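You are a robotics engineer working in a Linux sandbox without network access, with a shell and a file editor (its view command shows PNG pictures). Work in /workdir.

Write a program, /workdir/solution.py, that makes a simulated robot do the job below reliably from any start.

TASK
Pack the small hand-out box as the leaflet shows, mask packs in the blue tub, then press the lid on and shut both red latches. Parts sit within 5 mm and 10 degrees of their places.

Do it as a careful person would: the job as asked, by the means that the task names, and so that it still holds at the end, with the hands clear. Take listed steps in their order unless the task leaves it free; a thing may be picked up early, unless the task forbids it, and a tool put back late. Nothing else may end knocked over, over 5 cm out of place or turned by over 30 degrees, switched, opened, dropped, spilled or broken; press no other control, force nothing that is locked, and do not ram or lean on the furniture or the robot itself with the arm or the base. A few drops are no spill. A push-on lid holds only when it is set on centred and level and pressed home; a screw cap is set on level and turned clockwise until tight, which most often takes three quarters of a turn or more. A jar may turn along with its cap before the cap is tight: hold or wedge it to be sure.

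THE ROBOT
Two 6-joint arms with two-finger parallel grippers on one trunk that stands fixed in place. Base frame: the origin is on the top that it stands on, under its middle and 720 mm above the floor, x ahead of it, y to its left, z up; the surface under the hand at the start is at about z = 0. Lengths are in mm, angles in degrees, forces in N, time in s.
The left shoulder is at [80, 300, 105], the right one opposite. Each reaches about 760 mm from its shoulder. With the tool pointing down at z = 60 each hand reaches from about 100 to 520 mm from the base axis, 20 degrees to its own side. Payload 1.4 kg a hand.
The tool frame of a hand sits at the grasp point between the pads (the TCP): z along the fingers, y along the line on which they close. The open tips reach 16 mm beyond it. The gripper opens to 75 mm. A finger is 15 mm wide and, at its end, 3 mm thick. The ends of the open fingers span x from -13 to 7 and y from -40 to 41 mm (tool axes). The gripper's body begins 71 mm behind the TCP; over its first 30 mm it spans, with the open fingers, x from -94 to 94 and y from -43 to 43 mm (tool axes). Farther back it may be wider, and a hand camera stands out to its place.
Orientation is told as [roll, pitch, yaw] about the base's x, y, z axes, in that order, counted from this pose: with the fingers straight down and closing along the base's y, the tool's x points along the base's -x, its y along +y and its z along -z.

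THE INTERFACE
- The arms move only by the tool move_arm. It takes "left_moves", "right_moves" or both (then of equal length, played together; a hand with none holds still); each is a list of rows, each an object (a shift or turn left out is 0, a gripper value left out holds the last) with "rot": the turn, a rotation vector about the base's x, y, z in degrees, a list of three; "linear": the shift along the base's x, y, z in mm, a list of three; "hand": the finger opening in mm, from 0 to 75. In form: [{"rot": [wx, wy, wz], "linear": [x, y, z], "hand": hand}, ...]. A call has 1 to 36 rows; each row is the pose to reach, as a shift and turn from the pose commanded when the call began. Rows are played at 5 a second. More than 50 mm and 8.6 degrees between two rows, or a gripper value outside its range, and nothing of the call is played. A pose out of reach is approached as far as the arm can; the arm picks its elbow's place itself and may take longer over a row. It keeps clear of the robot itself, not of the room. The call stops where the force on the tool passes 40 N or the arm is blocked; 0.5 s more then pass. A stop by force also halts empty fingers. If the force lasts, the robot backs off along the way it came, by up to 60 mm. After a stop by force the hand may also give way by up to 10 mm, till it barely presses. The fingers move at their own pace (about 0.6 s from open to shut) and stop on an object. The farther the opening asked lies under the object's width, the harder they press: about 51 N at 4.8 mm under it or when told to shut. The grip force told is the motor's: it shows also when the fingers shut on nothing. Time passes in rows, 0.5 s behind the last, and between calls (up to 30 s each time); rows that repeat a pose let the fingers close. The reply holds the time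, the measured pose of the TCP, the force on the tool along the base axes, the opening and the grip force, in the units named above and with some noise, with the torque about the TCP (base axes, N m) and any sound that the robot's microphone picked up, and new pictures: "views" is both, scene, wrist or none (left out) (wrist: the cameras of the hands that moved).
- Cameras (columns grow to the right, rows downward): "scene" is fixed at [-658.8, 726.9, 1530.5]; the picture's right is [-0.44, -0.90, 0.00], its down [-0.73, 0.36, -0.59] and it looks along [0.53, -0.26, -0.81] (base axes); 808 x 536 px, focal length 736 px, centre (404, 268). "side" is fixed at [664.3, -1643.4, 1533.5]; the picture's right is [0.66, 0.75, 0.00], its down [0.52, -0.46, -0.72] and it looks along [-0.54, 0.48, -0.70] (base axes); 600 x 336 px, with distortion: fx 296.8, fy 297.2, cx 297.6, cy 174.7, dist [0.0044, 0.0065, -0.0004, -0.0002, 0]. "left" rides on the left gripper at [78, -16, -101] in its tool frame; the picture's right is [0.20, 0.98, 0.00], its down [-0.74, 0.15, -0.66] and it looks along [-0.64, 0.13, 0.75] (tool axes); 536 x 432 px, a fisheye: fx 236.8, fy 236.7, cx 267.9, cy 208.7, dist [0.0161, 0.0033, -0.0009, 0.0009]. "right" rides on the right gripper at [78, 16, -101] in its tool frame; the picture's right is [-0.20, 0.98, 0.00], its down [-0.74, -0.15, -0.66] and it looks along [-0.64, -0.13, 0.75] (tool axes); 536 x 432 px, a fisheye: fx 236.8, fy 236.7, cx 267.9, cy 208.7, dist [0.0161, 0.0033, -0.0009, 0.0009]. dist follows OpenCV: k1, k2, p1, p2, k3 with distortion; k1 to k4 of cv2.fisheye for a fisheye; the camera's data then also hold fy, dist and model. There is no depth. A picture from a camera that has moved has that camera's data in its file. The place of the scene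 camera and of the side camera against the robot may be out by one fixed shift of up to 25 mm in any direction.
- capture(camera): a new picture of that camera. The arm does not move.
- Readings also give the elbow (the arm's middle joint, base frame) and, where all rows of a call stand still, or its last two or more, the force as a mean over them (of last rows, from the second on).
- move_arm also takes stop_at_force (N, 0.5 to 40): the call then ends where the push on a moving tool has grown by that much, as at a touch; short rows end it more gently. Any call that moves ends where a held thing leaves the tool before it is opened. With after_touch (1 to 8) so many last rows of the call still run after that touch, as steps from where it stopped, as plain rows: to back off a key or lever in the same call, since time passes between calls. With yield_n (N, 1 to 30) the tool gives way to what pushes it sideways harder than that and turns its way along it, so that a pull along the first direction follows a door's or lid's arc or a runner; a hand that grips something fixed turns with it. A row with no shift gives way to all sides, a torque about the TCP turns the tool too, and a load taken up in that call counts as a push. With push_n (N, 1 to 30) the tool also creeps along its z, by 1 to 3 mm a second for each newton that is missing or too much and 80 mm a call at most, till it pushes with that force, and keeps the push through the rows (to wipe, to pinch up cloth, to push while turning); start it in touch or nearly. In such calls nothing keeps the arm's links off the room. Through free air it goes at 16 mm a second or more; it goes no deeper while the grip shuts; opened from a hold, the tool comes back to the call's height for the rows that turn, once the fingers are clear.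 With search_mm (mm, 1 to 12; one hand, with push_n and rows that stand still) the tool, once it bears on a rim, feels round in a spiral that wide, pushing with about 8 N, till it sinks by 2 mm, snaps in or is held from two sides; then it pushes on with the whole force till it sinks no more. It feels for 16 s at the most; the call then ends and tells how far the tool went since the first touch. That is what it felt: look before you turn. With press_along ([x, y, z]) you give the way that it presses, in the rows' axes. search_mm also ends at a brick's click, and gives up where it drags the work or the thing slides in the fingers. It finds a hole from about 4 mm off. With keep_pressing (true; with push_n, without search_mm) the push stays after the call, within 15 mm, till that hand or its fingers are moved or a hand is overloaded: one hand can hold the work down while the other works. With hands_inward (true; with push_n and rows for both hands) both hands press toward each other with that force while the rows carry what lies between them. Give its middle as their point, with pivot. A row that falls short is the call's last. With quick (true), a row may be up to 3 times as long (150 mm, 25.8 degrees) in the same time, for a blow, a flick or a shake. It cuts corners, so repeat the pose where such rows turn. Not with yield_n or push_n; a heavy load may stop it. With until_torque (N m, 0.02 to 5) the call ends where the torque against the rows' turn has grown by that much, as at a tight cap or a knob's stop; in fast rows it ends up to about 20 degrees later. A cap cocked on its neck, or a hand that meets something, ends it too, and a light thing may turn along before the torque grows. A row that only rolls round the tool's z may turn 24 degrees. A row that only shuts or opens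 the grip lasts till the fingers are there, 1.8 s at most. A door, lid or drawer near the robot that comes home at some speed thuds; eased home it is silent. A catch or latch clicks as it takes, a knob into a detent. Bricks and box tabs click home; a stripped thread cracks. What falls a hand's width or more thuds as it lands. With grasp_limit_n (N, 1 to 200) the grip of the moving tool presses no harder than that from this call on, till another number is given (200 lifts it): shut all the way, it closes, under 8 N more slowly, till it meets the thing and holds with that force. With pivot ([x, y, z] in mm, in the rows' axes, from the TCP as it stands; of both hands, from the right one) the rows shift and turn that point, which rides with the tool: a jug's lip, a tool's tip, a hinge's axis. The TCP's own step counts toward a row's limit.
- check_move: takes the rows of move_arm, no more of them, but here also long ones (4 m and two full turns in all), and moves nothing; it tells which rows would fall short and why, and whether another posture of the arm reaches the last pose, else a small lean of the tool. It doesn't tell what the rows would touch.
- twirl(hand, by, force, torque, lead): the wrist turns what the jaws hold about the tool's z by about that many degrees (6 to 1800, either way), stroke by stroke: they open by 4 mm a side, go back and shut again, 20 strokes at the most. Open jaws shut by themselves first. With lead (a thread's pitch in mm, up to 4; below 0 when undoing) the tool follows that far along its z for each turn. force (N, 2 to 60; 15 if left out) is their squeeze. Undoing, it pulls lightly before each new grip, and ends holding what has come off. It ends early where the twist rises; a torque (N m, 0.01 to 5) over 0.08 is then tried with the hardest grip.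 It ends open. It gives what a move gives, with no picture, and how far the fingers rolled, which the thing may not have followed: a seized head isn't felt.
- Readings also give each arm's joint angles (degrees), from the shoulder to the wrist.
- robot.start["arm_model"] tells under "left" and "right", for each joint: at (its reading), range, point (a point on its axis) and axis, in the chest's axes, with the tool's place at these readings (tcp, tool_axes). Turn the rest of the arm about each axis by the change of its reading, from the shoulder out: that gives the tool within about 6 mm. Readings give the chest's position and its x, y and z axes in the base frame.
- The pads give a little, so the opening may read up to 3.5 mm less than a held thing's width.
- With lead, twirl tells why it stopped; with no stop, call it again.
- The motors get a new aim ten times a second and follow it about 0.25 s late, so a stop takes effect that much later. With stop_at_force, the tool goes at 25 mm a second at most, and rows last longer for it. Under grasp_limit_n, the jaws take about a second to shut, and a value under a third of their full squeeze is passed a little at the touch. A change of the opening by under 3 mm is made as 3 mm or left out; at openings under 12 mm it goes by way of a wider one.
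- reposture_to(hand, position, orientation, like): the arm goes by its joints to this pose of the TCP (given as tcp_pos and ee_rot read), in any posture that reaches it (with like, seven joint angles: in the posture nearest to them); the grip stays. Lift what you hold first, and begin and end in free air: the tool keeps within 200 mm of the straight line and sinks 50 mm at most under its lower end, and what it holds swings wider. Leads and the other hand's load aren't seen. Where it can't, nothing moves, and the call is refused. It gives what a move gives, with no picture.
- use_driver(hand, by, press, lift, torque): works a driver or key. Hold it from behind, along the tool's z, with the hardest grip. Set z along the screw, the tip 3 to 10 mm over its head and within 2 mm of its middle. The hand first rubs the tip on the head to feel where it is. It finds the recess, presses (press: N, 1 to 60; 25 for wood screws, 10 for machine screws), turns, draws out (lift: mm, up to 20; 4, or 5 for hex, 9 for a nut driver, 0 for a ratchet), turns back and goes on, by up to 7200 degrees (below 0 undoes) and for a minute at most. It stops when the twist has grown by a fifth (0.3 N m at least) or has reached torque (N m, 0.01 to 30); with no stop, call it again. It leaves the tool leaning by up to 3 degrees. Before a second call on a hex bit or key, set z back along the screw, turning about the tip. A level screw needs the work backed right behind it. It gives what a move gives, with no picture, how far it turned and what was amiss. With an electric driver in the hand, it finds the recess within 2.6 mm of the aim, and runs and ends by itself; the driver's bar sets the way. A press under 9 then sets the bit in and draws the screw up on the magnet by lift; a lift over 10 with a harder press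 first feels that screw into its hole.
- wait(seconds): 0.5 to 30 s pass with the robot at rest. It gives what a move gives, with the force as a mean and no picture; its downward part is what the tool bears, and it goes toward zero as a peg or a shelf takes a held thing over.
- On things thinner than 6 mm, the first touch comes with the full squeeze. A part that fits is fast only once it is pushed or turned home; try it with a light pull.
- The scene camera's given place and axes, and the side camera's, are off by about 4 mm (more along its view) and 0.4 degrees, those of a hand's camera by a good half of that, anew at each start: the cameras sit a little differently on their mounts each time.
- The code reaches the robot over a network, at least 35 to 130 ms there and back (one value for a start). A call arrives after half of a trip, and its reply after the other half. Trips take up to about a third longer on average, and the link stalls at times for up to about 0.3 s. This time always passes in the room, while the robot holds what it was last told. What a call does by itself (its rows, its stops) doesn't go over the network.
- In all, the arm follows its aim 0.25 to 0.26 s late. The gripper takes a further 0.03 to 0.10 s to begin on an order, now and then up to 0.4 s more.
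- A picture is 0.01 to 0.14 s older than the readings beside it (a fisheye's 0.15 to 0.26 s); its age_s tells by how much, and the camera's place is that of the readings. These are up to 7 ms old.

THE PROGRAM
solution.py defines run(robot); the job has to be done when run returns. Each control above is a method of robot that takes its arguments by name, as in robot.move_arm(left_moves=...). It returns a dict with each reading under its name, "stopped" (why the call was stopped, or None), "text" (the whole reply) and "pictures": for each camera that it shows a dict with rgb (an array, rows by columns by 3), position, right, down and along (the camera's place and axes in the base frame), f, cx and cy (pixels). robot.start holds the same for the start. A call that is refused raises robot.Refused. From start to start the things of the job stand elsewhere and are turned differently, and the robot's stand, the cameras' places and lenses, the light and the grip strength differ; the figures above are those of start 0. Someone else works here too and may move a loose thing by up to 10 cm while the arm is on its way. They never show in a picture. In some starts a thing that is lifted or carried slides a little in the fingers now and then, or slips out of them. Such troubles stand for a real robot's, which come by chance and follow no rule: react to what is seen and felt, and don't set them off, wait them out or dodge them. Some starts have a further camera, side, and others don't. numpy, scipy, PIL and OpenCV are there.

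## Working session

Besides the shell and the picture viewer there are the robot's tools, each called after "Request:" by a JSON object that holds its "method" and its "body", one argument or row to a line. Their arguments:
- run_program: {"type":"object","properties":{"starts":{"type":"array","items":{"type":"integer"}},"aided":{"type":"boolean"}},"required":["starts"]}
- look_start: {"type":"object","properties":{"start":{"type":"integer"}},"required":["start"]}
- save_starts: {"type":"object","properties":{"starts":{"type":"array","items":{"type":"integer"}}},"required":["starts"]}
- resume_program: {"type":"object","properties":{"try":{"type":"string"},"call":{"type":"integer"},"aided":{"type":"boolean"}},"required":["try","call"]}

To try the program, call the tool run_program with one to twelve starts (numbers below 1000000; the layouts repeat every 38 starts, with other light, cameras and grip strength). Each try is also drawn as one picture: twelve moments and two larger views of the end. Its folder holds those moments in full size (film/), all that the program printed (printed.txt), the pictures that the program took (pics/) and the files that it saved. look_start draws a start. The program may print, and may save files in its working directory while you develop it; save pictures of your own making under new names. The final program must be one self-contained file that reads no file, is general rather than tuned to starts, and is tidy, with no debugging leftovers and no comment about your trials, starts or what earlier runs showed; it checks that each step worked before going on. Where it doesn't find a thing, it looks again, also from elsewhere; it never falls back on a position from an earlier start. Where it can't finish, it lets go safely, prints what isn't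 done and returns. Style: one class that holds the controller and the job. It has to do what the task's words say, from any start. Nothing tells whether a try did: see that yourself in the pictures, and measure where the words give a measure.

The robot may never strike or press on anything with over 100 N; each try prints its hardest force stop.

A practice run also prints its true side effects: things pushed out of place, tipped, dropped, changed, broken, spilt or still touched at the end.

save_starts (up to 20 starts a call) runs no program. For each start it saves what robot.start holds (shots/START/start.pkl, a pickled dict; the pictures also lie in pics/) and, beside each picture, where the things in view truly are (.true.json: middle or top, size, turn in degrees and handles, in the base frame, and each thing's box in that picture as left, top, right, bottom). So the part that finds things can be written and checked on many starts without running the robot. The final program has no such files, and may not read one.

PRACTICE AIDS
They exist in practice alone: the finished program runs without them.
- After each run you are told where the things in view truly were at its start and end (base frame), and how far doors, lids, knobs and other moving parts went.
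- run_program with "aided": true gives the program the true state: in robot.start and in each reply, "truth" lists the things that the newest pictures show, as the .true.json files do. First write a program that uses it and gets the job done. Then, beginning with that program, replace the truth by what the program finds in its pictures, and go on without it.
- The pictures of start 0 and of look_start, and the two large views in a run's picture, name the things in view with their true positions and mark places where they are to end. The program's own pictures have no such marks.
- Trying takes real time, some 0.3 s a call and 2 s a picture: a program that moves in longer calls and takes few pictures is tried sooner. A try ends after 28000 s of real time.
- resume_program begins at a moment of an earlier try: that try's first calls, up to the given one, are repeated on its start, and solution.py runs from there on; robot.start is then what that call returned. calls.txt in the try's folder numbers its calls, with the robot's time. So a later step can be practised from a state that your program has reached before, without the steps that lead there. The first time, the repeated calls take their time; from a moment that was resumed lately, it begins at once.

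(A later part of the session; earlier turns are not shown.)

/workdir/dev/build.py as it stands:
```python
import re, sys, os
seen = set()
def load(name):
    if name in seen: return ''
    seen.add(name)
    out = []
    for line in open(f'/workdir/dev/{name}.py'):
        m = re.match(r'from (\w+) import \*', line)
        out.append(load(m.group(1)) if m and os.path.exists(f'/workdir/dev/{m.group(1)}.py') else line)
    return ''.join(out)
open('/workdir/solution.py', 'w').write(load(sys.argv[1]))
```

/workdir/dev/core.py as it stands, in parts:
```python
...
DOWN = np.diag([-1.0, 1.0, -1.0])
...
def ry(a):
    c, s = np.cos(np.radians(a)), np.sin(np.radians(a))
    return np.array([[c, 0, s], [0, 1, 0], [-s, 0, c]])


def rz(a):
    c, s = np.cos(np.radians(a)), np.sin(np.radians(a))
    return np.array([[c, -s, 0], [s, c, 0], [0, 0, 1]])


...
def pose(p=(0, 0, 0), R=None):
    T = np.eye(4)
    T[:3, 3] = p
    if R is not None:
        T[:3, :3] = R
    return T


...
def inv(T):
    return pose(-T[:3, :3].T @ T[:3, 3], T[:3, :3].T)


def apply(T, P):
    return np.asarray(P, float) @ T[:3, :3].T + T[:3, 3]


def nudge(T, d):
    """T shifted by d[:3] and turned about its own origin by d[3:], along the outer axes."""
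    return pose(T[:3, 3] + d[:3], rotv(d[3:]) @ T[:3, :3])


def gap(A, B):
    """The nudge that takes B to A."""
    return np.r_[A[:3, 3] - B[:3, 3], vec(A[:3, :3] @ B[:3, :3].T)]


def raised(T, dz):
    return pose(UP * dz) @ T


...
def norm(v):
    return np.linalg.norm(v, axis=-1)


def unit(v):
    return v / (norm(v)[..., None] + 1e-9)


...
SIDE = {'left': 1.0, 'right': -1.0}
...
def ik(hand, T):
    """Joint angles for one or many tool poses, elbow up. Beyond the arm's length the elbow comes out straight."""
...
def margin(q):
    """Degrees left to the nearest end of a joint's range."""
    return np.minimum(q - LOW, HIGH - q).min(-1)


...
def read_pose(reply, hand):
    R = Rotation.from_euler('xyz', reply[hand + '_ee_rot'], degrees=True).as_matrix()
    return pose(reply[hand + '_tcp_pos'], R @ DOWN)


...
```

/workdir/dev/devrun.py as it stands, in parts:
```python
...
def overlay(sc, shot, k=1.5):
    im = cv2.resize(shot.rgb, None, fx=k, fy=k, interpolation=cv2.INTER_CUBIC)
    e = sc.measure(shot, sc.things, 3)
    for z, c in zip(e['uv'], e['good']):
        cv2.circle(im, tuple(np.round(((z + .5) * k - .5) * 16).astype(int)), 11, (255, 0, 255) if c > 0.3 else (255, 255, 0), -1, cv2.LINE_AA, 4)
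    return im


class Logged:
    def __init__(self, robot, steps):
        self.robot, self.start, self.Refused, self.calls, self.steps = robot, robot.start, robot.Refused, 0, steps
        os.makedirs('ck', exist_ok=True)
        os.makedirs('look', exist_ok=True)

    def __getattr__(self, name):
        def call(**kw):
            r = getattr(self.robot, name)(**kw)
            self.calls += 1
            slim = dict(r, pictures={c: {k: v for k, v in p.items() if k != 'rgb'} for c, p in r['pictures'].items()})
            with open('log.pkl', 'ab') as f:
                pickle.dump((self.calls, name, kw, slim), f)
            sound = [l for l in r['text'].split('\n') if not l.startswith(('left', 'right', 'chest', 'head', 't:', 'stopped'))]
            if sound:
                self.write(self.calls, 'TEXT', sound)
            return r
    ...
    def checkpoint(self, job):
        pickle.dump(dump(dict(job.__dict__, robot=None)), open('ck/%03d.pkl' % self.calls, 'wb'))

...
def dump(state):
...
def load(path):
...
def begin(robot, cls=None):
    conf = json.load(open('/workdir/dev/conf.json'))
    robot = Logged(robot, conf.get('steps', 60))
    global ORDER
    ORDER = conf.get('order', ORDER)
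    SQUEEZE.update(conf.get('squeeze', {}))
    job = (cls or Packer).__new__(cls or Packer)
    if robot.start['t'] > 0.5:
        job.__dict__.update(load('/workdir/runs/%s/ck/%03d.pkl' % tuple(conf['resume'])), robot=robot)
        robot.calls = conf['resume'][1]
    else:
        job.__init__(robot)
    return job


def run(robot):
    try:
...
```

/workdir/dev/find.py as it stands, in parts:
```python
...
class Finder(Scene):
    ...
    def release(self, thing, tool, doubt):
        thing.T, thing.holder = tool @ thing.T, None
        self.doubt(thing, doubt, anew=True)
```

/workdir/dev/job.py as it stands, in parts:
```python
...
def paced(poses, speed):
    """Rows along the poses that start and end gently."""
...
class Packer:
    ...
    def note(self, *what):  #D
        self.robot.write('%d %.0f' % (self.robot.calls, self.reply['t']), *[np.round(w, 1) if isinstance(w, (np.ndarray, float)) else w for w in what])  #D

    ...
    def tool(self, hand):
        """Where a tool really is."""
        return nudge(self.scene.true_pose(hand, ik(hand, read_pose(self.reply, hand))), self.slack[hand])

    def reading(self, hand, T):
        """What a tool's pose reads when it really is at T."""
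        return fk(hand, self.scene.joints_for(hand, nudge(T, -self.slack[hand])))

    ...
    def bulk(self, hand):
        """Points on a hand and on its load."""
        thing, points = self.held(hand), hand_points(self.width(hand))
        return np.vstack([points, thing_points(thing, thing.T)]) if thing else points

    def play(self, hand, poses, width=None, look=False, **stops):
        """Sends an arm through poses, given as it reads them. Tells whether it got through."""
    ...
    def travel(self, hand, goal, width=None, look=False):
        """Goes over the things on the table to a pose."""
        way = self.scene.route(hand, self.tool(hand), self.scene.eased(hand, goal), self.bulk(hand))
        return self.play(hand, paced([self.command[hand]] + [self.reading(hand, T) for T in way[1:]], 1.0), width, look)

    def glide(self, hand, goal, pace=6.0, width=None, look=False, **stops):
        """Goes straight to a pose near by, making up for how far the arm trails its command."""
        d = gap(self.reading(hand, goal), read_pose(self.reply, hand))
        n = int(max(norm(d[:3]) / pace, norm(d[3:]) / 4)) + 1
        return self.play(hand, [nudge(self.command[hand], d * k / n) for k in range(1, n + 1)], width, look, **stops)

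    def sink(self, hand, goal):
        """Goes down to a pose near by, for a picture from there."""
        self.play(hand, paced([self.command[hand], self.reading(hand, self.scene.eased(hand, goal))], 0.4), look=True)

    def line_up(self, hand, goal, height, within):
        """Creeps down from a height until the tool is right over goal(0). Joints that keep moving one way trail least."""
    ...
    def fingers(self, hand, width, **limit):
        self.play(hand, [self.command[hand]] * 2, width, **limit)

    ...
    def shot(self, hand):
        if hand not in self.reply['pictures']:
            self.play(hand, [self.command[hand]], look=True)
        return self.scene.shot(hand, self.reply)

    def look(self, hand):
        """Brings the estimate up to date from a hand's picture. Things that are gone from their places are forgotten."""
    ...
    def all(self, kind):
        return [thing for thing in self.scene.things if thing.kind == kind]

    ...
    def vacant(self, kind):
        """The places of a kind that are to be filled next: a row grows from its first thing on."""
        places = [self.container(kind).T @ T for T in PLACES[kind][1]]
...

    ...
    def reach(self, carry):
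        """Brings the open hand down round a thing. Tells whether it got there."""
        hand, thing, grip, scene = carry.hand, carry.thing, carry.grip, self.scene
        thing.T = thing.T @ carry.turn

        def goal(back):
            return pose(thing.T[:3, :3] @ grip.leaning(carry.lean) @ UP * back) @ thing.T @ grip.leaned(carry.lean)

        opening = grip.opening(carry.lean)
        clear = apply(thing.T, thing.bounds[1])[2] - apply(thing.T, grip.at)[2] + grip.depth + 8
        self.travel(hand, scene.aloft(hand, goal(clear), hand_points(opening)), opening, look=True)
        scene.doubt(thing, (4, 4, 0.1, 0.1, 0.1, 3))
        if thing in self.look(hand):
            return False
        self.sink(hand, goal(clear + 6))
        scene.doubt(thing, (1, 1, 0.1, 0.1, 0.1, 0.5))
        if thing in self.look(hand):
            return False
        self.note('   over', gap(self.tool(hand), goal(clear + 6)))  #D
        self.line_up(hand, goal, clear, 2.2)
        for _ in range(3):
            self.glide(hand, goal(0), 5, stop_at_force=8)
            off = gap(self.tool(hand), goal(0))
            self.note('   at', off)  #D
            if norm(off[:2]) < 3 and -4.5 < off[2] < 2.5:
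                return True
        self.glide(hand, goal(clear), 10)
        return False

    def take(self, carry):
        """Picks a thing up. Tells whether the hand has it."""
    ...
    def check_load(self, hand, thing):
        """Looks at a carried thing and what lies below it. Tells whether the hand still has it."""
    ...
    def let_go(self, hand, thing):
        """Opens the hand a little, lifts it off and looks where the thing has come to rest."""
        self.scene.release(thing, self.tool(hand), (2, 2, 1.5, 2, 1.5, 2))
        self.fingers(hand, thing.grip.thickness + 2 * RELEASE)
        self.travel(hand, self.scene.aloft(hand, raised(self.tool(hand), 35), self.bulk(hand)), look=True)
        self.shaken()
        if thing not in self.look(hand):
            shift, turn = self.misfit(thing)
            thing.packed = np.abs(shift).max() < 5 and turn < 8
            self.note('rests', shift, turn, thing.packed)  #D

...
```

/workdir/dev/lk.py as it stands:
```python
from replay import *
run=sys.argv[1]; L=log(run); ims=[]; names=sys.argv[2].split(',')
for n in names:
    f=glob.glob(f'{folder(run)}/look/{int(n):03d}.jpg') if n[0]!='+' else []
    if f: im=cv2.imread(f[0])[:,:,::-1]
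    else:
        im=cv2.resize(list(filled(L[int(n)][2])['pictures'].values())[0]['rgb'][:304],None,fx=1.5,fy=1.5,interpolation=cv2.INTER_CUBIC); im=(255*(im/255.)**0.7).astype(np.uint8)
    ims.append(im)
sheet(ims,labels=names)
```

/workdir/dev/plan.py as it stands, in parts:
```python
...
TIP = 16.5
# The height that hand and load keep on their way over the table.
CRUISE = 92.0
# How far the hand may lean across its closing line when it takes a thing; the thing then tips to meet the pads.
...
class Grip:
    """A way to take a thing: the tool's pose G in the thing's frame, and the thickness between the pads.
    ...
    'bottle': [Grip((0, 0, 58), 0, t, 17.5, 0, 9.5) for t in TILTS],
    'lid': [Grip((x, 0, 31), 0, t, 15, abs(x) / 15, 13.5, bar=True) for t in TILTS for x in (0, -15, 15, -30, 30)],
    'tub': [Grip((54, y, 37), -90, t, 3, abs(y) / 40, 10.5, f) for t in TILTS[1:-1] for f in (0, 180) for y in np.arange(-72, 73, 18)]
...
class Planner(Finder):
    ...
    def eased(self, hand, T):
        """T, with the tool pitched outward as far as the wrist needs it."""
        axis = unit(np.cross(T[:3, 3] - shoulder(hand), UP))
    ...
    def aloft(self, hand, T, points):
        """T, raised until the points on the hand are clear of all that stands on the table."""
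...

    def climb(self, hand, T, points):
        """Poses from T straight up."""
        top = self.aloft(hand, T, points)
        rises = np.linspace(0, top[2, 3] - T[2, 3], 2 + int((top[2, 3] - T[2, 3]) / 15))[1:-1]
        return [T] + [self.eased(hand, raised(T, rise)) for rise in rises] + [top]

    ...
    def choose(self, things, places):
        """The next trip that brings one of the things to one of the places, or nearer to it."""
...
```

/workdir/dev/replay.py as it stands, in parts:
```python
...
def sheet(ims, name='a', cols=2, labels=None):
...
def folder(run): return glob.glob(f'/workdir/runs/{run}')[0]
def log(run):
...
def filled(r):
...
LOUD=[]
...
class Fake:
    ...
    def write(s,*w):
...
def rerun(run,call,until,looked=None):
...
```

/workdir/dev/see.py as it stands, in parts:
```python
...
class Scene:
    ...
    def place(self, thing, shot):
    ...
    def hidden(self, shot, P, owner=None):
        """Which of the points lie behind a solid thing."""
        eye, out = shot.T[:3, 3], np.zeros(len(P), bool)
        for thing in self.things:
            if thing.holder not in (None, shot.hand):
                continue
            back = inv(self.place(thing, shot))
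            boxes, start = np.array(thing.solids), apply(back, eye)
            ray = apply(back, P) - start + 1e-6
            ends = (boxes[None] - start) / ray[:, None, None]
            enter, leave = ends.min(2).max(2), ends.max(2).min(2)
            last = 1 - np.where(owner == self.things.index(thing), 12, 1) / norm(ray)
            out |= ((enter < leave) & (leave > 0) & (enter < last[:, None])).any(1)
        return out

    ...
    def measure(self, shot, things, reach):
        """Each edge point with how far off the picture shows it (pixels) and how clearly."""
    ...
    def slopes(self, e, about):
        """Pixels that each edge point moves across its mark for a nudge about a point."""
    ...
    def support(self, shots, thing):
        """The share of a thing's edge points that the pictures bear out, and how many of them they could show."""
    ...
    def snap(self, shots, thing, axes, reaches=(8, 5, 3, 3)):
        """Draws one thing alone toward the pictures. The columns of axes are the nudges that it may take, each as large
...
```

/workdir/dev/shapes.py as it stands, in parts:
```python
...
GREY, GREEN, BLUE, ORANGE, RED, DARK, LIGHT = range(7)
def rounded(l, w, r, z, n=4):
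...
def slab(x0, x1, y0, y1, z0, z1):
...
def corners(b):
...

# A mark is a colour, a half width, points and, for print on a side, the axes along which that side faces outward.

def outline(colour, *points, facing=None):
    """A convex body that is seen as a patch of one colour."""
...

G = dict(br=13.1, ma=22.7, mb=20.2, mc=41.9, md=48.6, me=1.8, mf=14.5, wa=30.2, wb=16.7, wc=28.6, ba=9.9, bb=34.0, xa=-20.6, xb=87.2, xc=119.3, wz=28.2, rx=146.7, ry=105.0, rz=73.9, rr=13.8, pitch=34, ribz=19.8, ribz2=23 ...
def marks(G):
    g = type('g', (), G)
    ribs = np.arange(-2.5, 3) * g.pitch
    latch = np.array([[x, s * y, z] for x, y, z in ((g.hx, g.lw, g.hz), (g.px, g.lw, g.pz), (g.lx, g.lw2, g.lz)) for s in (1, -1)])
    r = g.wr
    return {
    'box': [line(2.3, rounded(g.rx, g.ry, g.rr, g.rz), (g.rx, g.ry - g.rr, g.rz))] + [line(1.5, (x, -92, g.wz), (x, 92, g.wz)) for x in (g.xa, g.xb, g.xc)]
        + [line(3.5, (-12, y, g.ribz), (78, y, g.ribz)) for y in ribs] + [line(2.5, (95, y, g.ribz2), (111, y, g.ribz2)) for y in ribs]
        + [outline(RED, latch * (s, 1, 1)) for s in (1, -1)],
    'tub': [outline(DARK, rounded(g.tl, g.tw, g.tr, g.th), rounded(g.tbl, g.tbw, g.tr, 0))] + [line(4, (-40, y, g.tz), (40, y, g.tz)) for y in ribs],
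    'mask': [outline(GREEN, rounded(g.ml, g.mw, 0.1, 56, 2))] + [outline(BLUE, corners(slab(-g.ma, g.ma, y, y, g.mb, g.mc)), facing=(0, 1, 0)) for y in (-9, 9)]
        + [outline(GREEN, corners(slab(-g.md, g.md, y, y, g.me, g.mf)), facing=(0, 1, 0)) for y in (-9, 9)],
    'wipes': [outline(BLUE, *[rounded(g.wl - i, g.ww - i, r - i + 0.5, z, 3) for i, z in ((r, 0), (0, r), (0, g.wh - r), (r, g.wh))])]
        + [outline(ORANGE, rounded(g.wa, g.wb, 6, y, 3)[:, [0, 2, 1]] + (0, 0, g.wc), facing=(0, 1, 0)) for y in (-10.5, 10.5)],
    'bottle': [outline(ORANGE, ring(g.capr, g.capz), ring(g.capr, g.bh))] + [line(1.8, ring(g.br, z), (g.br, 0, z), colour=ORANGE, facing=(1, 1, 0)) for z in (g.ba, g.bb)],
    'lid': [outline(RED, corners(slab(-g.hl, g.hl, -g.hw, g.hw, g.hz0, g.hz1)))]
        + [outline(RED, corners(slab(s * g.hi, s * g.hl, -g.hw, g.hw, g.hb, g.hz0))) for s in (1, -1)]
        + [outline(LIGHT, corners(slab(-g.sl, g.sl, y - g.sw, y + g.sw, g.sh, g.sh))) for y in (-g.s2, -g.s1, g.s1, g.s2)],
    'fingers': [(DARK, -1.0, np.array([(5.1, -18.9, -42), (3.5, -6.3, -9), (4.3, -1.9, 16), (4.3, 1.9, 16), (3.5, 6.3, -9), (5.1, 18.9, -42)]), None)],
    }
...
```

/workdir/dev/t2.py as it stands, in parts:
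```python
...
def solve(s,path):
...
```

```bash
cd /workdir/dev; cat > t7.py <<'E'
from replay import *
import copy
data=[]
def cb(job,shot):
    lid=job.all('lid')
    if lid: data.append((job.robot.calls,copy.deepcopy(job.scene),shot))
import job as J
J.ORDER=['lid']
for run in ('010_start0','010_start6'):
    rerun(run,19,58,cb)
for c,sc,sh in data: sh.patches=None
pickle.dump(data,open('/tmp/liddata.pkl','wb'))
print([d[0] for d in data])
E
python3 t7.py
python3 - <<'E'
s=open('/workdir/dev/shapes.py').read()
s=s.replace('''

# A mark is a colour''','''

def pebble(b, r):
    """Points on a block whose edges are rounded."""
    ways = unit(np.indices((2, 2, 2)).reshape(3, -1).T[1:] * 1.0)
    return np.vstack([c + np.sign(c - b.mean(0)) * (ways - 1) * r for c in corners(b)])


# A mark is a colour''')
s=s.replace("outline(RED, corners(slab(-g.hl, g.hl, -g.hw, g.hw, g.hz0, g.hz1)))","outline(RED, pebble(slab(-g.hl, g.hl, -g.hw, g.hw, g.hz0, g.hz1), g.hr))")
s=s.replace("outline(RED, corners(slab(s * g.hi, s * g.hl, -g.hw, g.hw, g.hb, g.hz0)))","outline(RED, pebble(slab(s * g.hi, s * g.hl2, -g.hw2, g.hw2, g.hb, g.hz0 + 3), g.hr2))")
s=s.replace("hl=58.4, hw=7.3, hz0=28.8, hz1=33.8, sw=7.7, hi=50.7, hb=7,","hl=60, hw=9, hz0=27, hz1=36, sw=7.7, hi=50, hb=7, hr=3, hr2=2, hl2=60, hw2=9,")
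open('/workdir/dev/shapes.py','w').write(s)
E
cat > t8.py <<'E'
from replay import *
data=pickle.load(open('/tmp/liddata.pkl','rb'))
names='hl hw hz0 hz1 hi hb hr hr2 hl2 hw2 sw s1'.split()
def step(G):
    M0=marks(G)['lid']; D=[]
    for n in names:
        G2=dict(G); G2[n]+=0.1; D.append([(b[2]-a[2])*10 for a,b in zip(M0,marks(G2)['lid'])])
    m=len(names); HH=np.eye(m)/1.5**2; gg=np.zeros(m)
    for c,sc,sh in data:
        t=[t for t in sc.things if t.kind=='lid'][0]; t.marks=M0; sc.things=[t]
        sc.snap([sh],t,np.diag([3,3,3,1,1,1.]),(6,4,3))
        e=sc.measure(sh,[t],6); T=sc.place(t,sh); J=sc.slopes(e,T[:3,3]); JG=np.zeros((len(J),m))
        for mk in np.unique(e['mark']):
            k=np.flatnonzero(e['mark']==mk); a,b,f=e['abf'][k].T; a=a.astype(int); b=b.astype(int)
            for j in range(m):
                dV=D[j][mk]; JG[k,j]=np.sum(((dV[a]*(1-f[:,None])+dV[b]*f[:,None])@T[:3,:3].T)*e['across'][k],1)*e['scale'][k]
        w=e['clarity']/(1+(e['off']/2.7)**2)**2/1.3**2; A=np.hstack([J,JG]); H=A.T@(A*w[:,None])+np.diag([.1]*6+[0]*m); g=A.T@(w*e['off'])
        HH+=H[6:,6:]-H[6:,:6]@np.linalg.solve(H[:6,:6],H[:6,6:]); gg+=g[6:]-H[6:,:6]@np.linalg.solve(H[:6,:6],g[:6])
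    for n,d in zip(names,np.linalg.solve(HH,gg)): G[n]=round(float(G[n]+d),2)
for i in range(10): step(G)
print({n:G[n] for n in names})
for c,sc,sh in data:
    t=sc.things[0]; print(c,sc.support([sh],t),t.T[:3,3], apply(t.T,(0,0,31)))
sheet([overlay(sc,sh) for c,sc,sh in (data[1],data[2],data[5],data[-1])])
E
python3 t8.py
```

```text
Traceback (most recent call last):
  File "/workdir/dev/t7.py", line 10, in <module>
    rerun(run,19,58,cb)
    ~~~~~^^^^^^^^^^^^^^
  File "/workdir/dev/replay.py", line 46, in rerun
    try: job.run()
         ~~~~~~~^^
  File "/workdir/dev/job.py", line 374, in run
    if not self.step():
           ~~~~~~~~~^^
  File "/workdir/dev/job.py", line 366, in step
    self.advance(kind)
    ~~~~~~~~~~~~^^^^^^
  File "/workdir/dev/job.py", line 357, in advance
    self.put(carry.hand, carry.thing, frame, place, ENTRY[kind] if final else 10)
    ~~~~~~~~^^^^^^^^^^^^^^^^^^^^^^^^^^^^^^^^^^^^^^^^^^^^^^^^^^^^^^^^^^^^^^^^^^^^^
  File "/workdir/dev/job.py", line 291, in put
    if not self.check_load(hand, thing):
           ~~~~~~~~~~~~~~~^^^^^^^^^^^^^
  File "/workdir/dev/job.py", line 267, in check_load
    shot = self.shot(hand)
  File "/workdir/dev/job.py", line 129, in shot
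    return self.scene.shot(hand, self.reply)
           ~~~~~~~~~~~~~~~^^^^^^^^^^^^^^^^^^
  File "/workdir/dev/see.py", line 237, in shot
    shot = Shot(hand, reply)
  File "/workdir/dev/see.py", line 43, in __init__
    pic = reply['pictures'][hand]
          ~~~~~~~~~~~~~~~~~^^^^^^
KeyError: 'left'
Traceback (most recent call last):
  File "/workdir/dev/t8.py", line 2, in <module>
    data=pickle.load(open('/tmp/liddata.pkl','rb'))
                     ~~~~^^^^^^^^^^^^^^^^^^^^^^^^^
FileNotFoundError: [Errno 2] No such file or directory: '/tmp/liddata.pkl'
```

```bash
cd /workdir/dev; ls ../runs/010_start0/pics | grep png | tr '\n' ' '; python3 - <<'E'
from replay import *
L=log('010_start0')
print([(n,[os.path.basename(p.get('file','-')) for p in L[n][2]['pictures'].values()]) for n in L if L[n][2]['pictures']])
import job as J
J.ORDER=['lid']; LOUD.append(1)
try: rerun('010_start0',19,30)
except Exception as e: print(repr(e))
print(L[28][2]['truth'][:2])
E
```

```text
000_left.png 000_right.png 000_scene.png 000_side.png 002_left.png 004_left.png 005_left.png 007_left.png 008_left.png 010_left.png 011_left.png 013_left.png 014_left.png 017_right.png 019_right.png 020_right.png 022_right.png 023_right.png 025_right.png 026_right.png 028_right.png 031_left.png 032_left.png 040_left.png 042_left.png 049_left.png 058_left.png 067_left.png 077_left.png [(2, ['002_left.png']), (3, ['004_left.png']), (4, ['005_left.png']), (5, ['007_left.png']), (6, ['008_left.png']), (7, ['010_left.png']), (8, ['011_left.png']), (9, ['013_left.png']), (10, ['014_left.png']), (12, ['017_right.png']), (13, ['019_right.png']), (14, ['020_right.png']), (15, ['022_right.png']), (16, ['023_right.png']), (17, ['025_right.png']), (18, ['026_right.png']), (19, ['028_right.png']), (21, ['031_left.png']),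 (22, ['032_left.png']), (28, ['040_left.png']), (29, ['042_left.png']), (35, ['049_left.png']), (42, ['058_left.png']), (50, ['067_left.png']), (58, ['077_left.png'])]
19 67 ==== lid left 4.1 lean 0 at [ 0.  0. 31.] [614.4 593.6] -> [ 0. -0. 70.] 
21 87 look [-0. -0. -0.  0. -0. -0.] li0.91/421 
22 90 look [ 0.  0. -0.  0. -0. -0.] li0.81/547 
22 90    over [ 3.7  0.7 -6.6 -0.5  1.1  0.7]
23 91    line [8.5 2.2 2.4 0.4 0.1 0.1]
24 93 stop stopped in row 6 (left hand): the force on the tool changed by as much as w [ 21.2   6.4 -18.2   0.2   1.2   0.8] [-4.9, -2.3, -1.7]
24 93    line [  9.4   2.4 -16.9   0.4   0.2  -0. ]
25 94 stop [] [ 18.6   4.9 -45.1  -0.4   2.2   0.7] [4.5, 1.9, 1.2]
25 94    line [  5.7   0.5 -22.8  -0.2   1.1   0. ]
26 95    line [  8.1   3.  -21.9   0.2   0.3   0. ]
27 96    at [ 9.2  2.6 -3.9  0.3  0.1  0.1]
28 102 stop [] [-335.5 -379.5   53.8    4.     1.9 -103.1] [3.7, 0.3, 0.2]
28 102    at [-361.1 -377.1   86.5    2.9    1.2 -103.3]
29 104 stop [] [-121.7 -131.7   27.3    0.9    0.4  -35.8] [0.5, -0.2, -1.4]
29 104    at [-363.  -377.9   86.9    2.9    0.7 -104. ]
30 107 stop [] [-242.8 -262.5   31.1    0.     0.6  -71.1] [2.2, -1.8, 0.3]
30 107 ==== lid left 4.1 lean 0 at [ 0.  0. 31.] [606.3 588.2] -> [ 0.  0. 70.] 
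[{'name': 'hand-out box', 'centre': [235.0, 209.0, 38.0], 'size': [326.0, 215.0, 75.0], 'yaw': 91.0, 'tilt': 0, 'foot_top_z': [0.0, 75.0]}, {'name': 'mask tub', 'centre': [532.0, 252.0, 22.0], 'size': [112.0, 190.0, 44.0], 'yaw': 92.0, 'tilt': 0, 'foot_top_z': [0.0, 44.0]}]
```

```bash
cd /workdir/dev; python3 - <<'E'
s=open('devrun.py').read()
s=s.replace("""            sound = [""","""            if r['pictures'] and self.job:
                pickle.dump(dump(dict(self.job.__dict__, robot=None, reply=None)), open('snap/%03d.pkl' % self.calls, 'wb'))
            sound = [""")
s=s.replace("        os.makedirs('ck', exist_ok=True)\n","        self.job = None\n        os.makedirs('ck', exist_ok=True)\n        os.makedirs('snap', exist_ok=True)\n")
s=s.replace("    return job\n\n\ndef run","    robot.job = job\n    return job\n\n\ndef run")
open('devrun.py','w').write(s)
s=open('replay.py').read()
s+='''
_L={}
def snap(run,n):
    """scene as it was when picture n came in, and the shots"""
    if run not in _L: _L[run]=log(run)
    st=load(folder(run)+'/snap/%03d.pkl'%n); r=filled(_L[run][n][2])
    return st['scene'],[st['scene'].shot(h,r) for h in r['pictures'] if h in SIDE]
'''
open('replay.py','w').write(s)

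s=open('plan.py').read()
s=s.replace('''        for _ in range(3):
            lowest = np.min(apply(T, points[:, :3])[:, 2] - points[:, 3])
            T = self.eased(hand, raised(T, max(CRUISE - lowest, 0)))
''','''        top = max([75] + [apply(t.T, corners(t.bounds))[:, 2].max() for t in self.things if not t.holder])
        for _ in range(3):
            lowest = np.min(apply(T, points[:, :3])[:, 2] - points[:, 3])
            T = self.eased(hand, raised(T, max(top + HEADROOM - lowest, 0)))
''')
s=s.replace("# The height that hand and load keep on their way over the table.\nCRUISE = 92.0","# How far hand and load keep above all else on their way over the table.\nHEADROOM = 16.0")
s=s.replace("Grip((x, 0, 31), 0, t, 15, abs(x) / 15, 13.5, bar=True)","Grip((x, 0, 31), 0, t, 18, abs(x) / 15, 13.5, bar=True)")
open('plan.py','w').write(s)

s=open('see.py').read()
s=s.replace("boxes, start = np.array(thing.solids), apply(back, eye)","boxes, start = np.array(thing.solids + thing.clear_solids * (thing.kind == 'lid')), apply(back, eye)")
s=s.replace("""            last = 1 - np.where(owner == self.things.index(thing), 12, 1) / norm(ray)
            out |= ((enter < leave) & (leave > 0) & (enter < last[:, None])).any(1)""","""            own = owner == self.things.index(thing)
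            behind = (enter < leave) & (leave > 0) & (enter < (1 - np.where(own, 12, 1) / norm(ray))[:, None])
            behind[own, len(thing.solids):] = False
            out |= behind.any(1)""")
open('see.py','w').write(s)

s=open('job.py').read()
s=s.replace('''    def glide(''','''    def lift(self, hand, rise, look=False):
        """Goes straight up, at least until the hand is clear of all on the table."""
        T = self.tool(hand)
        way = self.scene.climb(hand, T, self.bulk(hand), rise)
        self.play(hand, paced([self.command[hand]] + [self.reading(hand, T) for T in way[1:]], 1.0), look=look)

    def glide(''')
s=s.replace("self.travel(hand, self.scene.aloft(hand, raised(self.tool(hand), 35), self.bulk(hand)), look=True)","self.lift(hand, 35, look=True)")
open('job.py','w').write(s)
s=open('plan.py').read()
s=s.replace('''    def climb(self, hand, T, points):
        """Poses from T straight up."""
        top = self.aloft(hand, T, points)''','''    def climb(self, hand, T, points, least=0):
        """Poses from T straight up."""
        top = self.aloft(hand, raised(T, least), points)''')
open('plan.py','w').write(s)
E
grep -n "hidden(" *.py | grep -v "^vis\|^ba"
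cat > ex2.py <<'E'
from devrun import *

class Ex(Packer):
    def peek(self):
        self.reply = self.robot.move_arm(right_moves=[{}], views='wrist')

    def run(self):
        sc = self.scene
        box = self.all('box')[0]
        lid = self.all('lid')[0]
        # observer
        best = None
        for yaw in range(0, 120, 10):
            for tilt in (55, 65, 75):
                for roll in (90, -90):
                    for p in ((230, -70, 125), (300, -50, 125), (180, -60, 125), (350, -30, 125)):
                        T = pose(p, rz(yaw) @ ry(-tilt) @ DOWN @ rz(roll))
                        cam = T @ sc.mount['right']
                        d = unit(np.array([235, 60, 75]) - cam[:3, 3]) @ cam[:3, :3]
                        m = margin(ik('right', T))
                        c = abs(d[0]) + abs(d[1] + 0.4) + cam[2, 3] / 200
                        if m > 4 and d[2] > 0 and (best is None or c < best[0]):
                            best = (c, T, d, cam[:3, 3])
        self.note('observer', best[0], best[2], best[3])
        places = self.vacant('lid')
        carry = sc.choose([lid], places)
        place = inv(box.T) @ carry.place @ carry.end_turn
        hand = carry.hand
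        self.travel('right', best[1], 0, look=True)
        self.take(carry)
        def goal(rise):
            return raised(box.T @ place, rise) @ inv(lid.T)
        def off():
            return gap(self.tool(hand) @ lid.T, goal(0) @ lid.T)
        self.travel(hand, sc.aloft(hand, goal(30), self.bulk(hand)), look=True)
        self.check_load(hand, lid)
        self.peek()
        self.sink(hand, goal(24))
        self.check_load(hand, lid)
        self.line_up(hand, goal, 18, 1.0)
        self.peek()
        self.robot.checkpoint(self)
        self.glide(hand, goal(-4), 2, stop_at_force=5)
        self.note('touch', off(), self.reply['left_ft_force'])
        self.peek()
        for n in (8, 15, 22, 30):
            self.play(hand, [self.command[hand]] * 15, push_n=n, press_along=[0, 0, -1])
            self.note('push', n, off(), self.reply['left_ft_force'], self.reply['text'][-200:])
            self.peek()
        self.robot.checkpoint(self)
        self.command[hand] = read_pose(self.reply, hand)
        sc.release(lid, self.tool(hand), (2, 2, 1.5, 2, 1.5, 2))
        self.fingers(hand, 40)
        self.lift(hand, 60, look=True)
        self.look(hand)
        self.note('rests', gap(lid.T, box.T @ place))
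        self.peek()
        self.robot.checkpoint(self)

def run(robot):
    try:
        begin(robot, Ex).run()
    except Exception:
        print(traceback.format_exc())
E
echo '{"steps": 2, "order": ["lid"], "resume": ["010_start0", 19]}' > conf.json; python3 build.py ex2
```

```text
see.py:250:    def hidden(self, shot, P, owner=None):
see.py:291:            E = E[~self.hidden(shot, E[:, 3:6], E[:, 9])]
```

Request:
{"method": "resume_program", "body": {
  "try": "010_start0",
  "call": 19,
  "aided": true
}}

```text
start 0: the program ran to its end; ended at 93 s after 10 calls; force stops 0; side effects: none; picture: runs/011_start0/film.png
truly, at the start (base frame, mm): hand-out box middle [235.0, 209.0, 38.0], turned 91.0 degrees; mask tub middle [532.0, 252.0, 22.0], turned 92.0 degrees; face mask pack middle [592.0, 389.0, 28.0], turned -2.0 degrees; pocket wipes pack middle [162.0, -212.0, 28.0], turned -28.0 degrees; pocket gel bottle middle [430.0, -328.0, 33.0], turned 161.0 degrees; face mask pack middle [332.0, 448.0, 28.0], turned -6.0 degrees; pocket wipes pack middle [241.0, -81.0, 28.0], turned -72.0 degrees; pocket gel bottle middle [430.0, 100.0, 33.0], turned 90.0 degrees; face mask pack middle [181.0, 653.0, 28.0], turned -45.0 degrees; pocket wipes pack middle [491.0, -178.0, 28.0], turned 170.0 degrees; pocket gel bottle middle [409.0, 36.0, 33.0], turned -73.0 degrees; face mask pack middle [114.0, 417.0, 28.0], turned -8.0 degrees; pocket wipes pack middle [344.0, -54.0, 28.0], turned 138.0 degrees; pocket gel bottle middle [561.0, 135.0, 33.0], turned -133.0 degrees; face mask pack middle [234.0, 460.0, 28.0], turned 85.0 degrees; pocket wipes pack middle [311.0, -344.0, 28.0], turned -70.0 degrees
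truly, at the end (base frame, mm): hand-out box middle [235.0, 209.0, 38.0], turned 91.0 degrees; mask tub middle [532.0, 252.0, 22.0], turned 92.0 degrees; face mask pack middle [592.0, 389.0, 28.0], turned -2.0 degrees; pocket wipes pack middle [162.0, -212.0, 28.0], turned -28.0 degrees; pocket gel bottle middle [430.0, -328.0, 33.0], turned 161.0 degrees; face mask pack middle [332.0, 448.0, 28.0], turned -6.0 degrees; pocket wipes pack middle [241.0, -81.0, 28.0], turned -72.0 degrees; pocket gel bottle middle [430.0, 100.0, 33.0], turned 90.0 degrees; face mask pack middle [181.0, 653.0, 28.0], turned -45.0 degrees; pocket wipes pack middle [491.0, -178.0, 28.0], turned 170.0 degrees; pocket gel bottle middle [409.0, 36.0, 33.0], turned -73.0 degrees; face mask pack middle [114.0, 417.0, 28.0], turned -8.0 degrees; pocket wipes pack middle [344.0, -54.0, 28.0], turned 138.0 degrees; pocket gel bottle middle [561.0, 135.0, 33.0], turned -133.0 degrees; face mask pack middle [234.0, 460.0, 28.0], turned 85.0 degrees; pocket wipes pack middle [311.0, -344.0, 28.0], turned -70.0 degrees
Traceback (most recent call last):
  File "solution.py", line 1675, in run
    begin(robot, Ex).run()
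    ~~~~~~~~~~~~~~~~~~~~^^
  File "solution.py", line 1649, in run
    self.check_load(hand, lid)
    ~~~~~~~~~~~~~~~^^^^^^^^^^^
  File "solution.py", line 1412, in check_load
    if not self.holds(hand, thing):
           ~~~~~~~~~~^^^^^^^^^^^^^
  File "solution.py", line 1404, in holds
    if self.width(hand) > 0.45 * thing.grip.thickness:
                                 ^^^^^^^^^^^^^^^^^^^^
AttributeError: 'NoneType' object has no attribute 'thickness'
```

```bash
cd /workdir/runs; cut -c1-220 011_start0/notes.txt; cd ../dev; python3 lk.py 011_start0 +20,22,23
```

```text
19 67 observer 0.8 [-0.  -0.4  0.9] [ 219.6 -178.7  152.8]
22 80 look [-0. -0.  0.  0.  0. -0.] li0.91/434 
23 82 look [ 0. -0. -0.  0. -0.  0.] li0.81/555 
23 82    over [-4.1 -0.  -6.5 -0.4  1.1  0.8]
24 84    line [-0.8 -0.  -0.6 -0.1  0.1 -0.1]
25 86    at [ 0.9  0.7  5.5  0.1 -0.2 -0.2]
26 86    at [-1.7 -1.3 -5.7 -0.1  0.2 -0.2]
27 88 stop stopped in row 2 (left hand): the force on the tool changed by as much as w [ 2.4  3.6  7.   0.7 -0.9  0. ] [-7.2, -5.3, -1.2]
27 88    at [ 7.1  4.2 12.4  1.1 -2.  -0.2]
29 93 stop ['row 18 (row 18: joint 4, 6 at its end (1 is at the shoulder); short by 23.0 mm and 3.0 degrees)'] [129.   71.  -11.7  13.9  -0.6  13.5] [0.3, 7.1, 1.6]Traceback (most recent call last):
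  File "/workdir/dev/lk.py", line 7, in <module>
    im=cv2.resize(list(filled(L[int(n)][2])['pictures'].values())[0]['rgb'][:304],None,fx=1.5,fy=1.5,interpolation=cv2.INTER_CUBIC); im=(255*(im/255.)**0.7).astype(np.uint8)
                  ~~~~~~~~~~~~~~~~~~~~~~~~~~~~~~~~~~~~~~~~~~~~~~~^^^
IndexError: list index out of range
```

```bash
cd /workdir/dev; cat > t9.py <<'E'
from replay import *
def calls(run):
    """yield per call: hand, commanded poses, reply; command re-derived from the text when stopped"""
    L=log(run); s=int(run.split('start')[1]); first=min(L)
    if first==1:
        st=pickle.load(open(f'/workdir/shots/{s%38}/start.pkl','rb')); cmd={h:read_pose(st,h) for h in SIDE}
    else:
        cmd=load(folder(sys.argv[3] if len(sys.argv)>3 else run)+'/ck/%03d.pkl'%(first-1))['command']
    for n in L:
        name,kw,r=L[n]
        for h in SIDE:
            rows=kw.get(h+'_moves')
            if rows:
                Ts=[cmd[h]]+[nudge(cmd[h],np.r_[w.get('linear',[0,0,0]),w.get('rot',[0,0,0])]) for w in rows]; cmd[h]=Ts[-1]; now=read_pose(r,h)
                if r['stopped'] or 'out of reach' in r['text']:
                    cmd[h]=now
                    if "row's line" in (r['stopped'] or ''):
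                        line=[nudge(a,gap(b,a)*f) for a,b in zip(Ts,Ts[1:]) for f in np.linspace(0,1,11)]
                        cmd[h]=min(line,key=lambda T:norm(T[:3,3]-now[:3,3]))
                yield n,h,Ts,cmd[h],r,kw
if __name__=='__main__':
    np.set_printoptions(precision=2)
    t=0
    a,b=map(int,sys.argv[2].split('-')); last={}
    for n,h,Ts,c,r,kw in calls(sys.argv[1]):
        q=ik(h,read_pose(r,h)); qc=ik(h,c)
        if a<=n<=b: print(n,h[0],len(Ts)-1,'dt %.1f'%(r['t']-t),'err',q-qc,'dcmd',qc-ik(h,Ts[0]),'dq',q-last.get(h,q),'S'*bool(r['stopped']),kw.get('stop_at_force',''))
        last[h]=q; t=r['t']
E
python3 t9.py 011_start0 22-28 010_start0; python3 t9.py 009_start11 20-62; python3 - <<'E'
import sys; sys.path.insert(0,'/workdir/dev')
from replay import *
L=log('011_start0'); print(L[27][2]['text'])
E
```

```text
22 l 20 dt 4.6 err [-0.11 -0.16 -0.16  0.55  0.39  0.33] dcmd [ 18.17  93.08 -76.85 -30.39 -10.45 -14.92] dq [0. 0. 0. 0. 0. 0.]  
23 l 8 dt 2.5 err [-0.01  0.29  0.01  0.65  0.61  0.45] dcmd [  0.23  -8.01  21.61 -14.34  -0.21  -0.33] dq [  0.33  -7.55  21.78 -14.24   0.01  -0.2 ]  
24 l 3 dt 1.4 err [-0.05  0.2   0.26  0.63  0.55  0.34] dcmd [ 0.04 -0.09  0.58 -1.54 -0.65 -0.43] dq [-0.01 -0.18  0.83 -1.55 -0.72 -0.54]  
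25 l 5 dt 1.6 err [-0.1   0.28 -1.    1.6   0.36  0.12] dcmd [ 0.03  0.1   5.41 -5.7   0.06  0.08] dq [-0.02  0.18  4.15 -4.73 -0.12 -0.14]  8
26 l 2 dt 1.0 err [-0.1  -0.06  0.81  0.32  0.24 -0.02] dcmd [ 0.05 -0.    1.11 -0.9   0.19  0.22] dq [ 0.05 -0.33  2.92 -2.18  0.07  0.09]  8
27 l 2 dt 1.3 err [-0.15 -0.14 -0.72 -0.3   0.04 -0.19] dcmd [ 0.    0.35 -1.83  1.29  0.11  0.14] dq [-0.05  0.26 -3.36  0.67 -0.09 -0.03] S 8
28 l 2 dt 1.2 err [-0.13  0.58 -2.79  1.4  -0.03 -0.3 ] dcmd [ 0.07 -0.1  -3.78  6.15  0.21  0.2 ] dq [ 0.1   0.62 -5.84  7.85  0.14  0.1 ]  
20 r 7 dt 16.1 err [-0.25  0.34 -0.08  0.56  0.4   0.76] dcmd [ -7.26 -11.83  -8.6   -1.23   0.52 -27.98] dq [ -7.63 -11.41  -8.7   -0.54   0.44 -26.69]  
21 l 23 dt 5.2 err [-0.09 -0.26  0.38  0.07 -0.6   0.26] dcmd [ 59.38  71.54 -46.66   2.83  -2.37 -70.03] dq [ 59.24  70.85 -46.01   2.08  -3.58 -70.6 ]  
22 l 9 dt 2.6 err [ 0.05 -0.04 -0.51  0.8  -0.35  0.42] dcmd [ 0.07  2.56  3.02 -2.94 -0.22 -0.19] dq [ 0.21  2.77  2.13 -2.21  0.03 -0.03]  
23 l 5 dt 1.9 err [-0.01 -0.04 -0.24  0.56 -0.75  0.28] dcmd [-0.01 -0.02  1.95 -2.09  0.37 -0.44] dq [-0.07 -0.01  2.23 -2.32 -0.02 -0.57]  
24 l 5 dt 1.5 err [-0.01 -0.22 -0.37  0.72 -0.63  0.13] dcmd [ 0.06  0.22  5.14 -5.44  0.4   0.14] dq [ 0.06  0.03  5.01 -5.28  0.52 -0.01]  8
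25 l 2 dt 2.1 err [-0.09 -0.16 -0.35  0.46 -0.55  0.06] dcmd [0. 0. 0. 0. 0. 0.] dq [-0.08  0.06  0.02 -0.27  0.07 -0.07]  
26 l 20 dt 2.2 err [0. 0. 0. 0. 0. 0.] dcmd [ 1.11 -8.15 -8.28  9.86 -0.36  6.49] dq [ 1.2  -7.99 -7.93  9.4   0.19  6.44] S 
27 l 26 dt 6.4 err [ 0.11  0.12 -0.14 -0.5   0.55 -0.78] dcmd [ -6.67 -34.66  13.4    0.6   -4.62 153.59] dq [ -6.55 -34.54  13.25   0.09  -4.07 152.81]  
28 l 17 dt 4.7 err [ 0.52 -0.04  0.27 -0.53 -0.25  0.44] dcmd [ -4.9  -12.1   13.72   0.03   4.74 -90.59] dq [ -4.49 -12.26  14.14   0.     3.94 -89.37]  
29 l 16 dt 4.5 err [-0.06 -0.46  0.8  -0.08 -0.56 -0.06] dcmd [ 10.78  51.14 -27.78  -0.53  -0.02 -69.49] dq [ 10.2   50.72 -27.26  -0.08  -0.32 -69.99]  
30 l 9 dt 2.7 err [-0.15 -0.52  0.7  -0.23 -0.09 -0.06] dcmd [ 0.01  2.91  2.93 -2.77 -0.52 -0.23] dq [-0.09  2.85  2.83 -2.93 -0.05 -0.23]  
31 l 4 dt 1.6 err [-0.06 -0.61  0.44  0.05 -0.14 -0.18] dcmd [ 0.03  0.42  0.76 -1.11  0.06  0.14] dq [ 0.12  0.32  0.5  -0.83 -0.    0.02]  
32 l 6 dt 1.8 err [-0.11 -0.54  0.51  0.01 -0.14 -0.34] dcmd [-0.09  0.39  5.55 -5.9   0.06  0.12] dq [-0.14  0.46  5.62 -5.95  0.06 -0.04]  8
33 l 2 dt 2.3 err [-0.12 -0.3   0.31 -0.16 -0.2  -0.35] dcmd [0. 0. 0. 0. 0. 0.] dq [-0.    0.24 -0.2  -0.17 -0.06 -0.01]  
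34 l 20 dt 4.6 err [-0.23  0.45 -0.51  0.37 -0.26 -0.77] dcmd [ 12.33 -33.09  26.79   6.16  -0.14  97.04] dq [ 12.21 -32.34  25.97   6.7   -0.2   96.61]  
35 l 9 dt 2.9 err [ 0.04  0.08 -0.26  0.13 -0.82 -0.67] dcmd [ 1.16  0.53  6.05 -5.89  1.41  1.22] dq [ 1.43  0.16  6.3  -6.13  0.85  1.32]  
36 l 4 dt 1.9 err [-0.14  0.06 -0.14  0.18 -0.87 -1.11] dcmd [ 0.14  0.3   1.32 -1.38  1.18  0.81] dq [-0.03  0.28  1.44 -1.33  1.13  0.37]  
37 l 2 dt 1.0 err [-0.   -0.06 -0.17  0.36 -0.56 -1.02] dcmd [ 0.18  0.06  0.28 -0.5   0.06  0.44] dq [ 0.31 -0.05  0.26 -0.32  0.37  0.52]  
38 l 5 dt 1.6 err [-0.   -0.53  0.16  0.16 -0.15 -0.76] dcmd [-0.13  0.78  3.6  -4.44 -0.31 -0.08] dq [-0.13  0.32  3.93 -4.64  0.09  0.18]  6
39 l 10 dt 2.6 err [-0.03  0.12 -0.03  0.19 -0.02 -0.41] dcmd [ 0.    1.84  4.35 -5.96 -0.31 -0.2 ] dq [-0.02  2.49  4.15 -5.93 -0.18  0.15] S 6
40 l 3 dt 1.2 err [-0.06 -0.13  0.14 -0.11 -0.11 -0.5 ] dcmd [ 0.   -0.    0.1  -0.13 -0.02 -0.03] dq [-0.03 -0.25  0.27 -0.43 -0.11 -0.12] S 7
41 l 2 dt 1.2 err [-0.   -0.13  0.11 -0.08 -0.11 -0.54] dcmd [0. 0. 0. 0. 0. 0.] dq [ 0.06 -0.   -0.02  0.02  0.   -0.04]  
42 l 8 dt 2.1 err [-0.08  0.06  0.02 -0.19 -0.07 -0.28] dcmd [ -0.01  -2.64 -10.97  13.57  -0.11  -0.55] dq [ -0.08  -2.44 -11.07  13.46  -0.07  -0.28]  
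43 l 12 dt 3.9 err [-0.03  0.14 -0.64  0.78  0.15 -0.31] dcmd [-65.55 -29.39  25.38  -2.88  -4.93 -61.22] dq [-65.5  -29.31  24.72  -1.91  -4.71 -61.25]  
44 l 8 dt 2.6 err [ 0.09 -0.08 -0.4   0.62  0.33 -0.3 ] dcmd [ 0.17  0.26  4.82 -5.2  -0.13 -0.2 ] dq [ 0.3   0.04  5.07 -5.37  0.05 -0.19]  
45 l 4 dt 1.7 err [ 0.3  -0.02 -0.3   0.54  0.55 -0.83] dcmd [ 0.16  0.33  1.52 -1.93 -0.22  0.5 ] dq [ 0.37  0.39  1.62 -2.01 -0.   -0.03]  
46 l 6 dt 1.7 err [-0.08  0.04 -0.61  1.09  0.08 -1.19] dcmd [-0.29  1.24  5.61 -6.95 -0.23  0.45] dq [-0.67  1.31  5.3  -6.41 -0.69  0.1 ]  8
47 l 2 dt 2.0 err [ 0.23 -0.01 -0.38  0.5   0.12 -0.65] dcmd [0. 0. 0. 0. 0. 0.] dq [ 0.32 -0.05  0.23 -0.59  0.03  0.54]  
48 l 21 dt 4.8 err [-0.36 -0.09 -0.01  0.4   0.28 -0.47] dcmd [ 67.1    7.79 -26.99  21.85  -2.7  -28.19] dq [ 66.51   7.71 -26.63  21.75  -2.53 -28.01]  
49 l 9 dt 2.7 err [ 0.04  0.18 -0.29  0.71  0.42 -0.44] dcmd [-0.67 -0.87  7.22 -7.21 -1.89 -0.04] dq [-0.27 -0.6   6.94 -6.9  -1.76 -0.01]  
50 l 5 dt 1.8 err [ 0.19  0.3  -0.57  0.94  0.09 -1.1 ] dcmd [ 0.21  0.01  1.79 -2.35  0.    1.05] dq [ 0.35  0.13  1.51 -2.13 -0.33  0.39]  
51 l 2 dt 1.0 err [ 0.24  0.35 -0.37  0.61 -0.09 -1.13] dcmd [-0.15 -0.09  0.7  -0.67  0.32  0.65] dq [-0.1  -0.05  0.9  -1.    0.15  0.63]  
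52 l 5 dt 1.5 err [-0.1  -0.29 -0.27  1.09 -0.25 -1.15] dcmd [-0.05  0.35  3.8  -4.1   0.17  0.03] dq [-0.39 -0.29  3.9  -3.62  0.    0.01]  6
53 l 9 dt 2.7 err [ 0.29  0.06  0.04  0.65 -0.09 -0.72] dcmd [ 0.27  1.62  4.83 -6.43  0.13  0.02] dq [ 0.67  1.96  5.13 -6.87  0.3   0.45] S 6
54 l 2 dt 1.1 err [ 0.35  0.14  0.01  0.48 -0.03 -0.55] dcmd [0. 0. 0. 0. 0. 0.] dq [ 0.05  0.09 -0.03 -0.17  0.05  0.17]  
55 l 8 dt 2.2 err [-0.04  0.2   0.25 -0.38 -0.06 -0.35] dcmd [ 0.34 -1.48 -9.98 12.17 -0.03 -0.56] dq [-0.04 -1.42 -9.74 11.31 -0.06 -0.36]  
56 l 17 dt 4.6 err [ 0.12 -0.3   0.64 -0.02 -0.5  -1.2 ] dcmd [-75.26  22.45 -23.01  -0.19   3.27  12.48] dq [-75.1   21.94 -22.61   0.16   2.83  11.63]  
57 l 8 dt 2.6 err [ 0.16 -0.03 -0.14  0.6  -0.51 -0.79] dcmd [-0.57  0.61  4.56 -5.4   0.01 -0.54] dq [-0.53  0.88  3.77 -4.78 -0.01 -0.12]  
58 l 4 dt 1.6 err [ 0.08  0.25 -0.47  0.69 -0.84 -1.15] dcmd [-0.16  0.26  1.17 -1.67  0.61  0.75] dq [-0.24  0.55  0.84 -1.58  0.29  0.38]  
59 l 6 dt 1.7 err [-0.05  0.17 -0.54  0.98 -0.94 -1.46] dcmd [ 0.03  1.02  5.31 -6.4   0.32  0.32] dq [-0.09  0.94  5.23 -6.11  0.21  0.01]  8
60 l 2 dt 2.0 err [ 0.    0.02  0.02  0.26 -0.66 -1.18] dcmd [0. 0. 0. 0. 0. 0.] dq [ 0.05 -0.16  0.56 -0.73  0.28  0.28]  
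61 l 20 dt 4.7 err [ 0.22  0.17 -0.04 -0.37  0.37  0.01] dcmd [ 72.   -17.59  -1.44  21.56  -2.66 -17.45] dq [ 72.22 -17.44  -1.5   20.93  -1.64 -16.25]  
62 l 9 dt 2.6 err [0.13 0.21 0.01 0.29 0.46 0.1 ] dcmd [ 0.08 -0.05  6.83 -6.75 -0.59 -0.41] dq [-0.   -0.    6.87 -6.08 -0.5  -0.31]  
t: 87.8
left_tcp_pos: [602.1, 599.9, 56.3]
left_ee_rot: [4.6, -45.0, 10.1]
left_ft_force: [-7.2, -5.3, -1.2]
left_torque: [0.06, -0.01, -0.01]
left_width: 32.0
left_gripper_force: 0.1
left_joint angles: [-30.6, 52.7, 0.0, 52.6, 30.3, 80.2, -14.5]
left_elbow: [257.9, 416.9, 264.9]
right_tcp_pos: [170.9, -55.4, 138.2]
right_ee_rot: [-66.6, -1.2, 162.3]
right_ft_force: [-0.2, -1.3, -0.1]
right_torque: [0.02, 0.04, 0.0]
right_width: 0.0
right_gripper_force: 36.6
right_joint angles: [78.0, -58.6, 0.0, 164.2, 7.9, 94.7, -86.7]
right_elbow: [17.2, -500.9, 242.1]
left joints allow a turn about the tool's z of: [100.0, -130.0]
chest position: [-0.0, -0.0, 105.1]
chest axes: [[1.0, 0.0, 0.0], [0.0, 1.0, 0.0], [0.0, 0.0, 1.0]]
stopped in row 2 (left hand): the force on the tool changed by as much as was asked; the commanded pose now lies on the row's line, as far along as the tool got
```

```bash
cd /workdir/dev; python3 - <<'E'
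s=open('job.py').read()
old=s[s.index("        n = int(max(norm(d[:3]) / pace"):s.index("    def sink(")]
new='''        n = int(max(norm(d[:3]) / pace, norm(d[3:]) / 4)) + 4
        rates = np.minimum(np.minimum(np.arange(1, n + 1), np.arange(n, 0, -1)), 4)
        shares = np.r_[np.cumsum(rates) / rates.sum(), 1]
        return self.play(hand, [nudge(self.command[hand], d * share) for share in shares], width, look, **stops)

'''
s=s.replace(old,new)
open('job.py','w').write(s)
E
python3 build.py ex2
```

```text
(no output)
```

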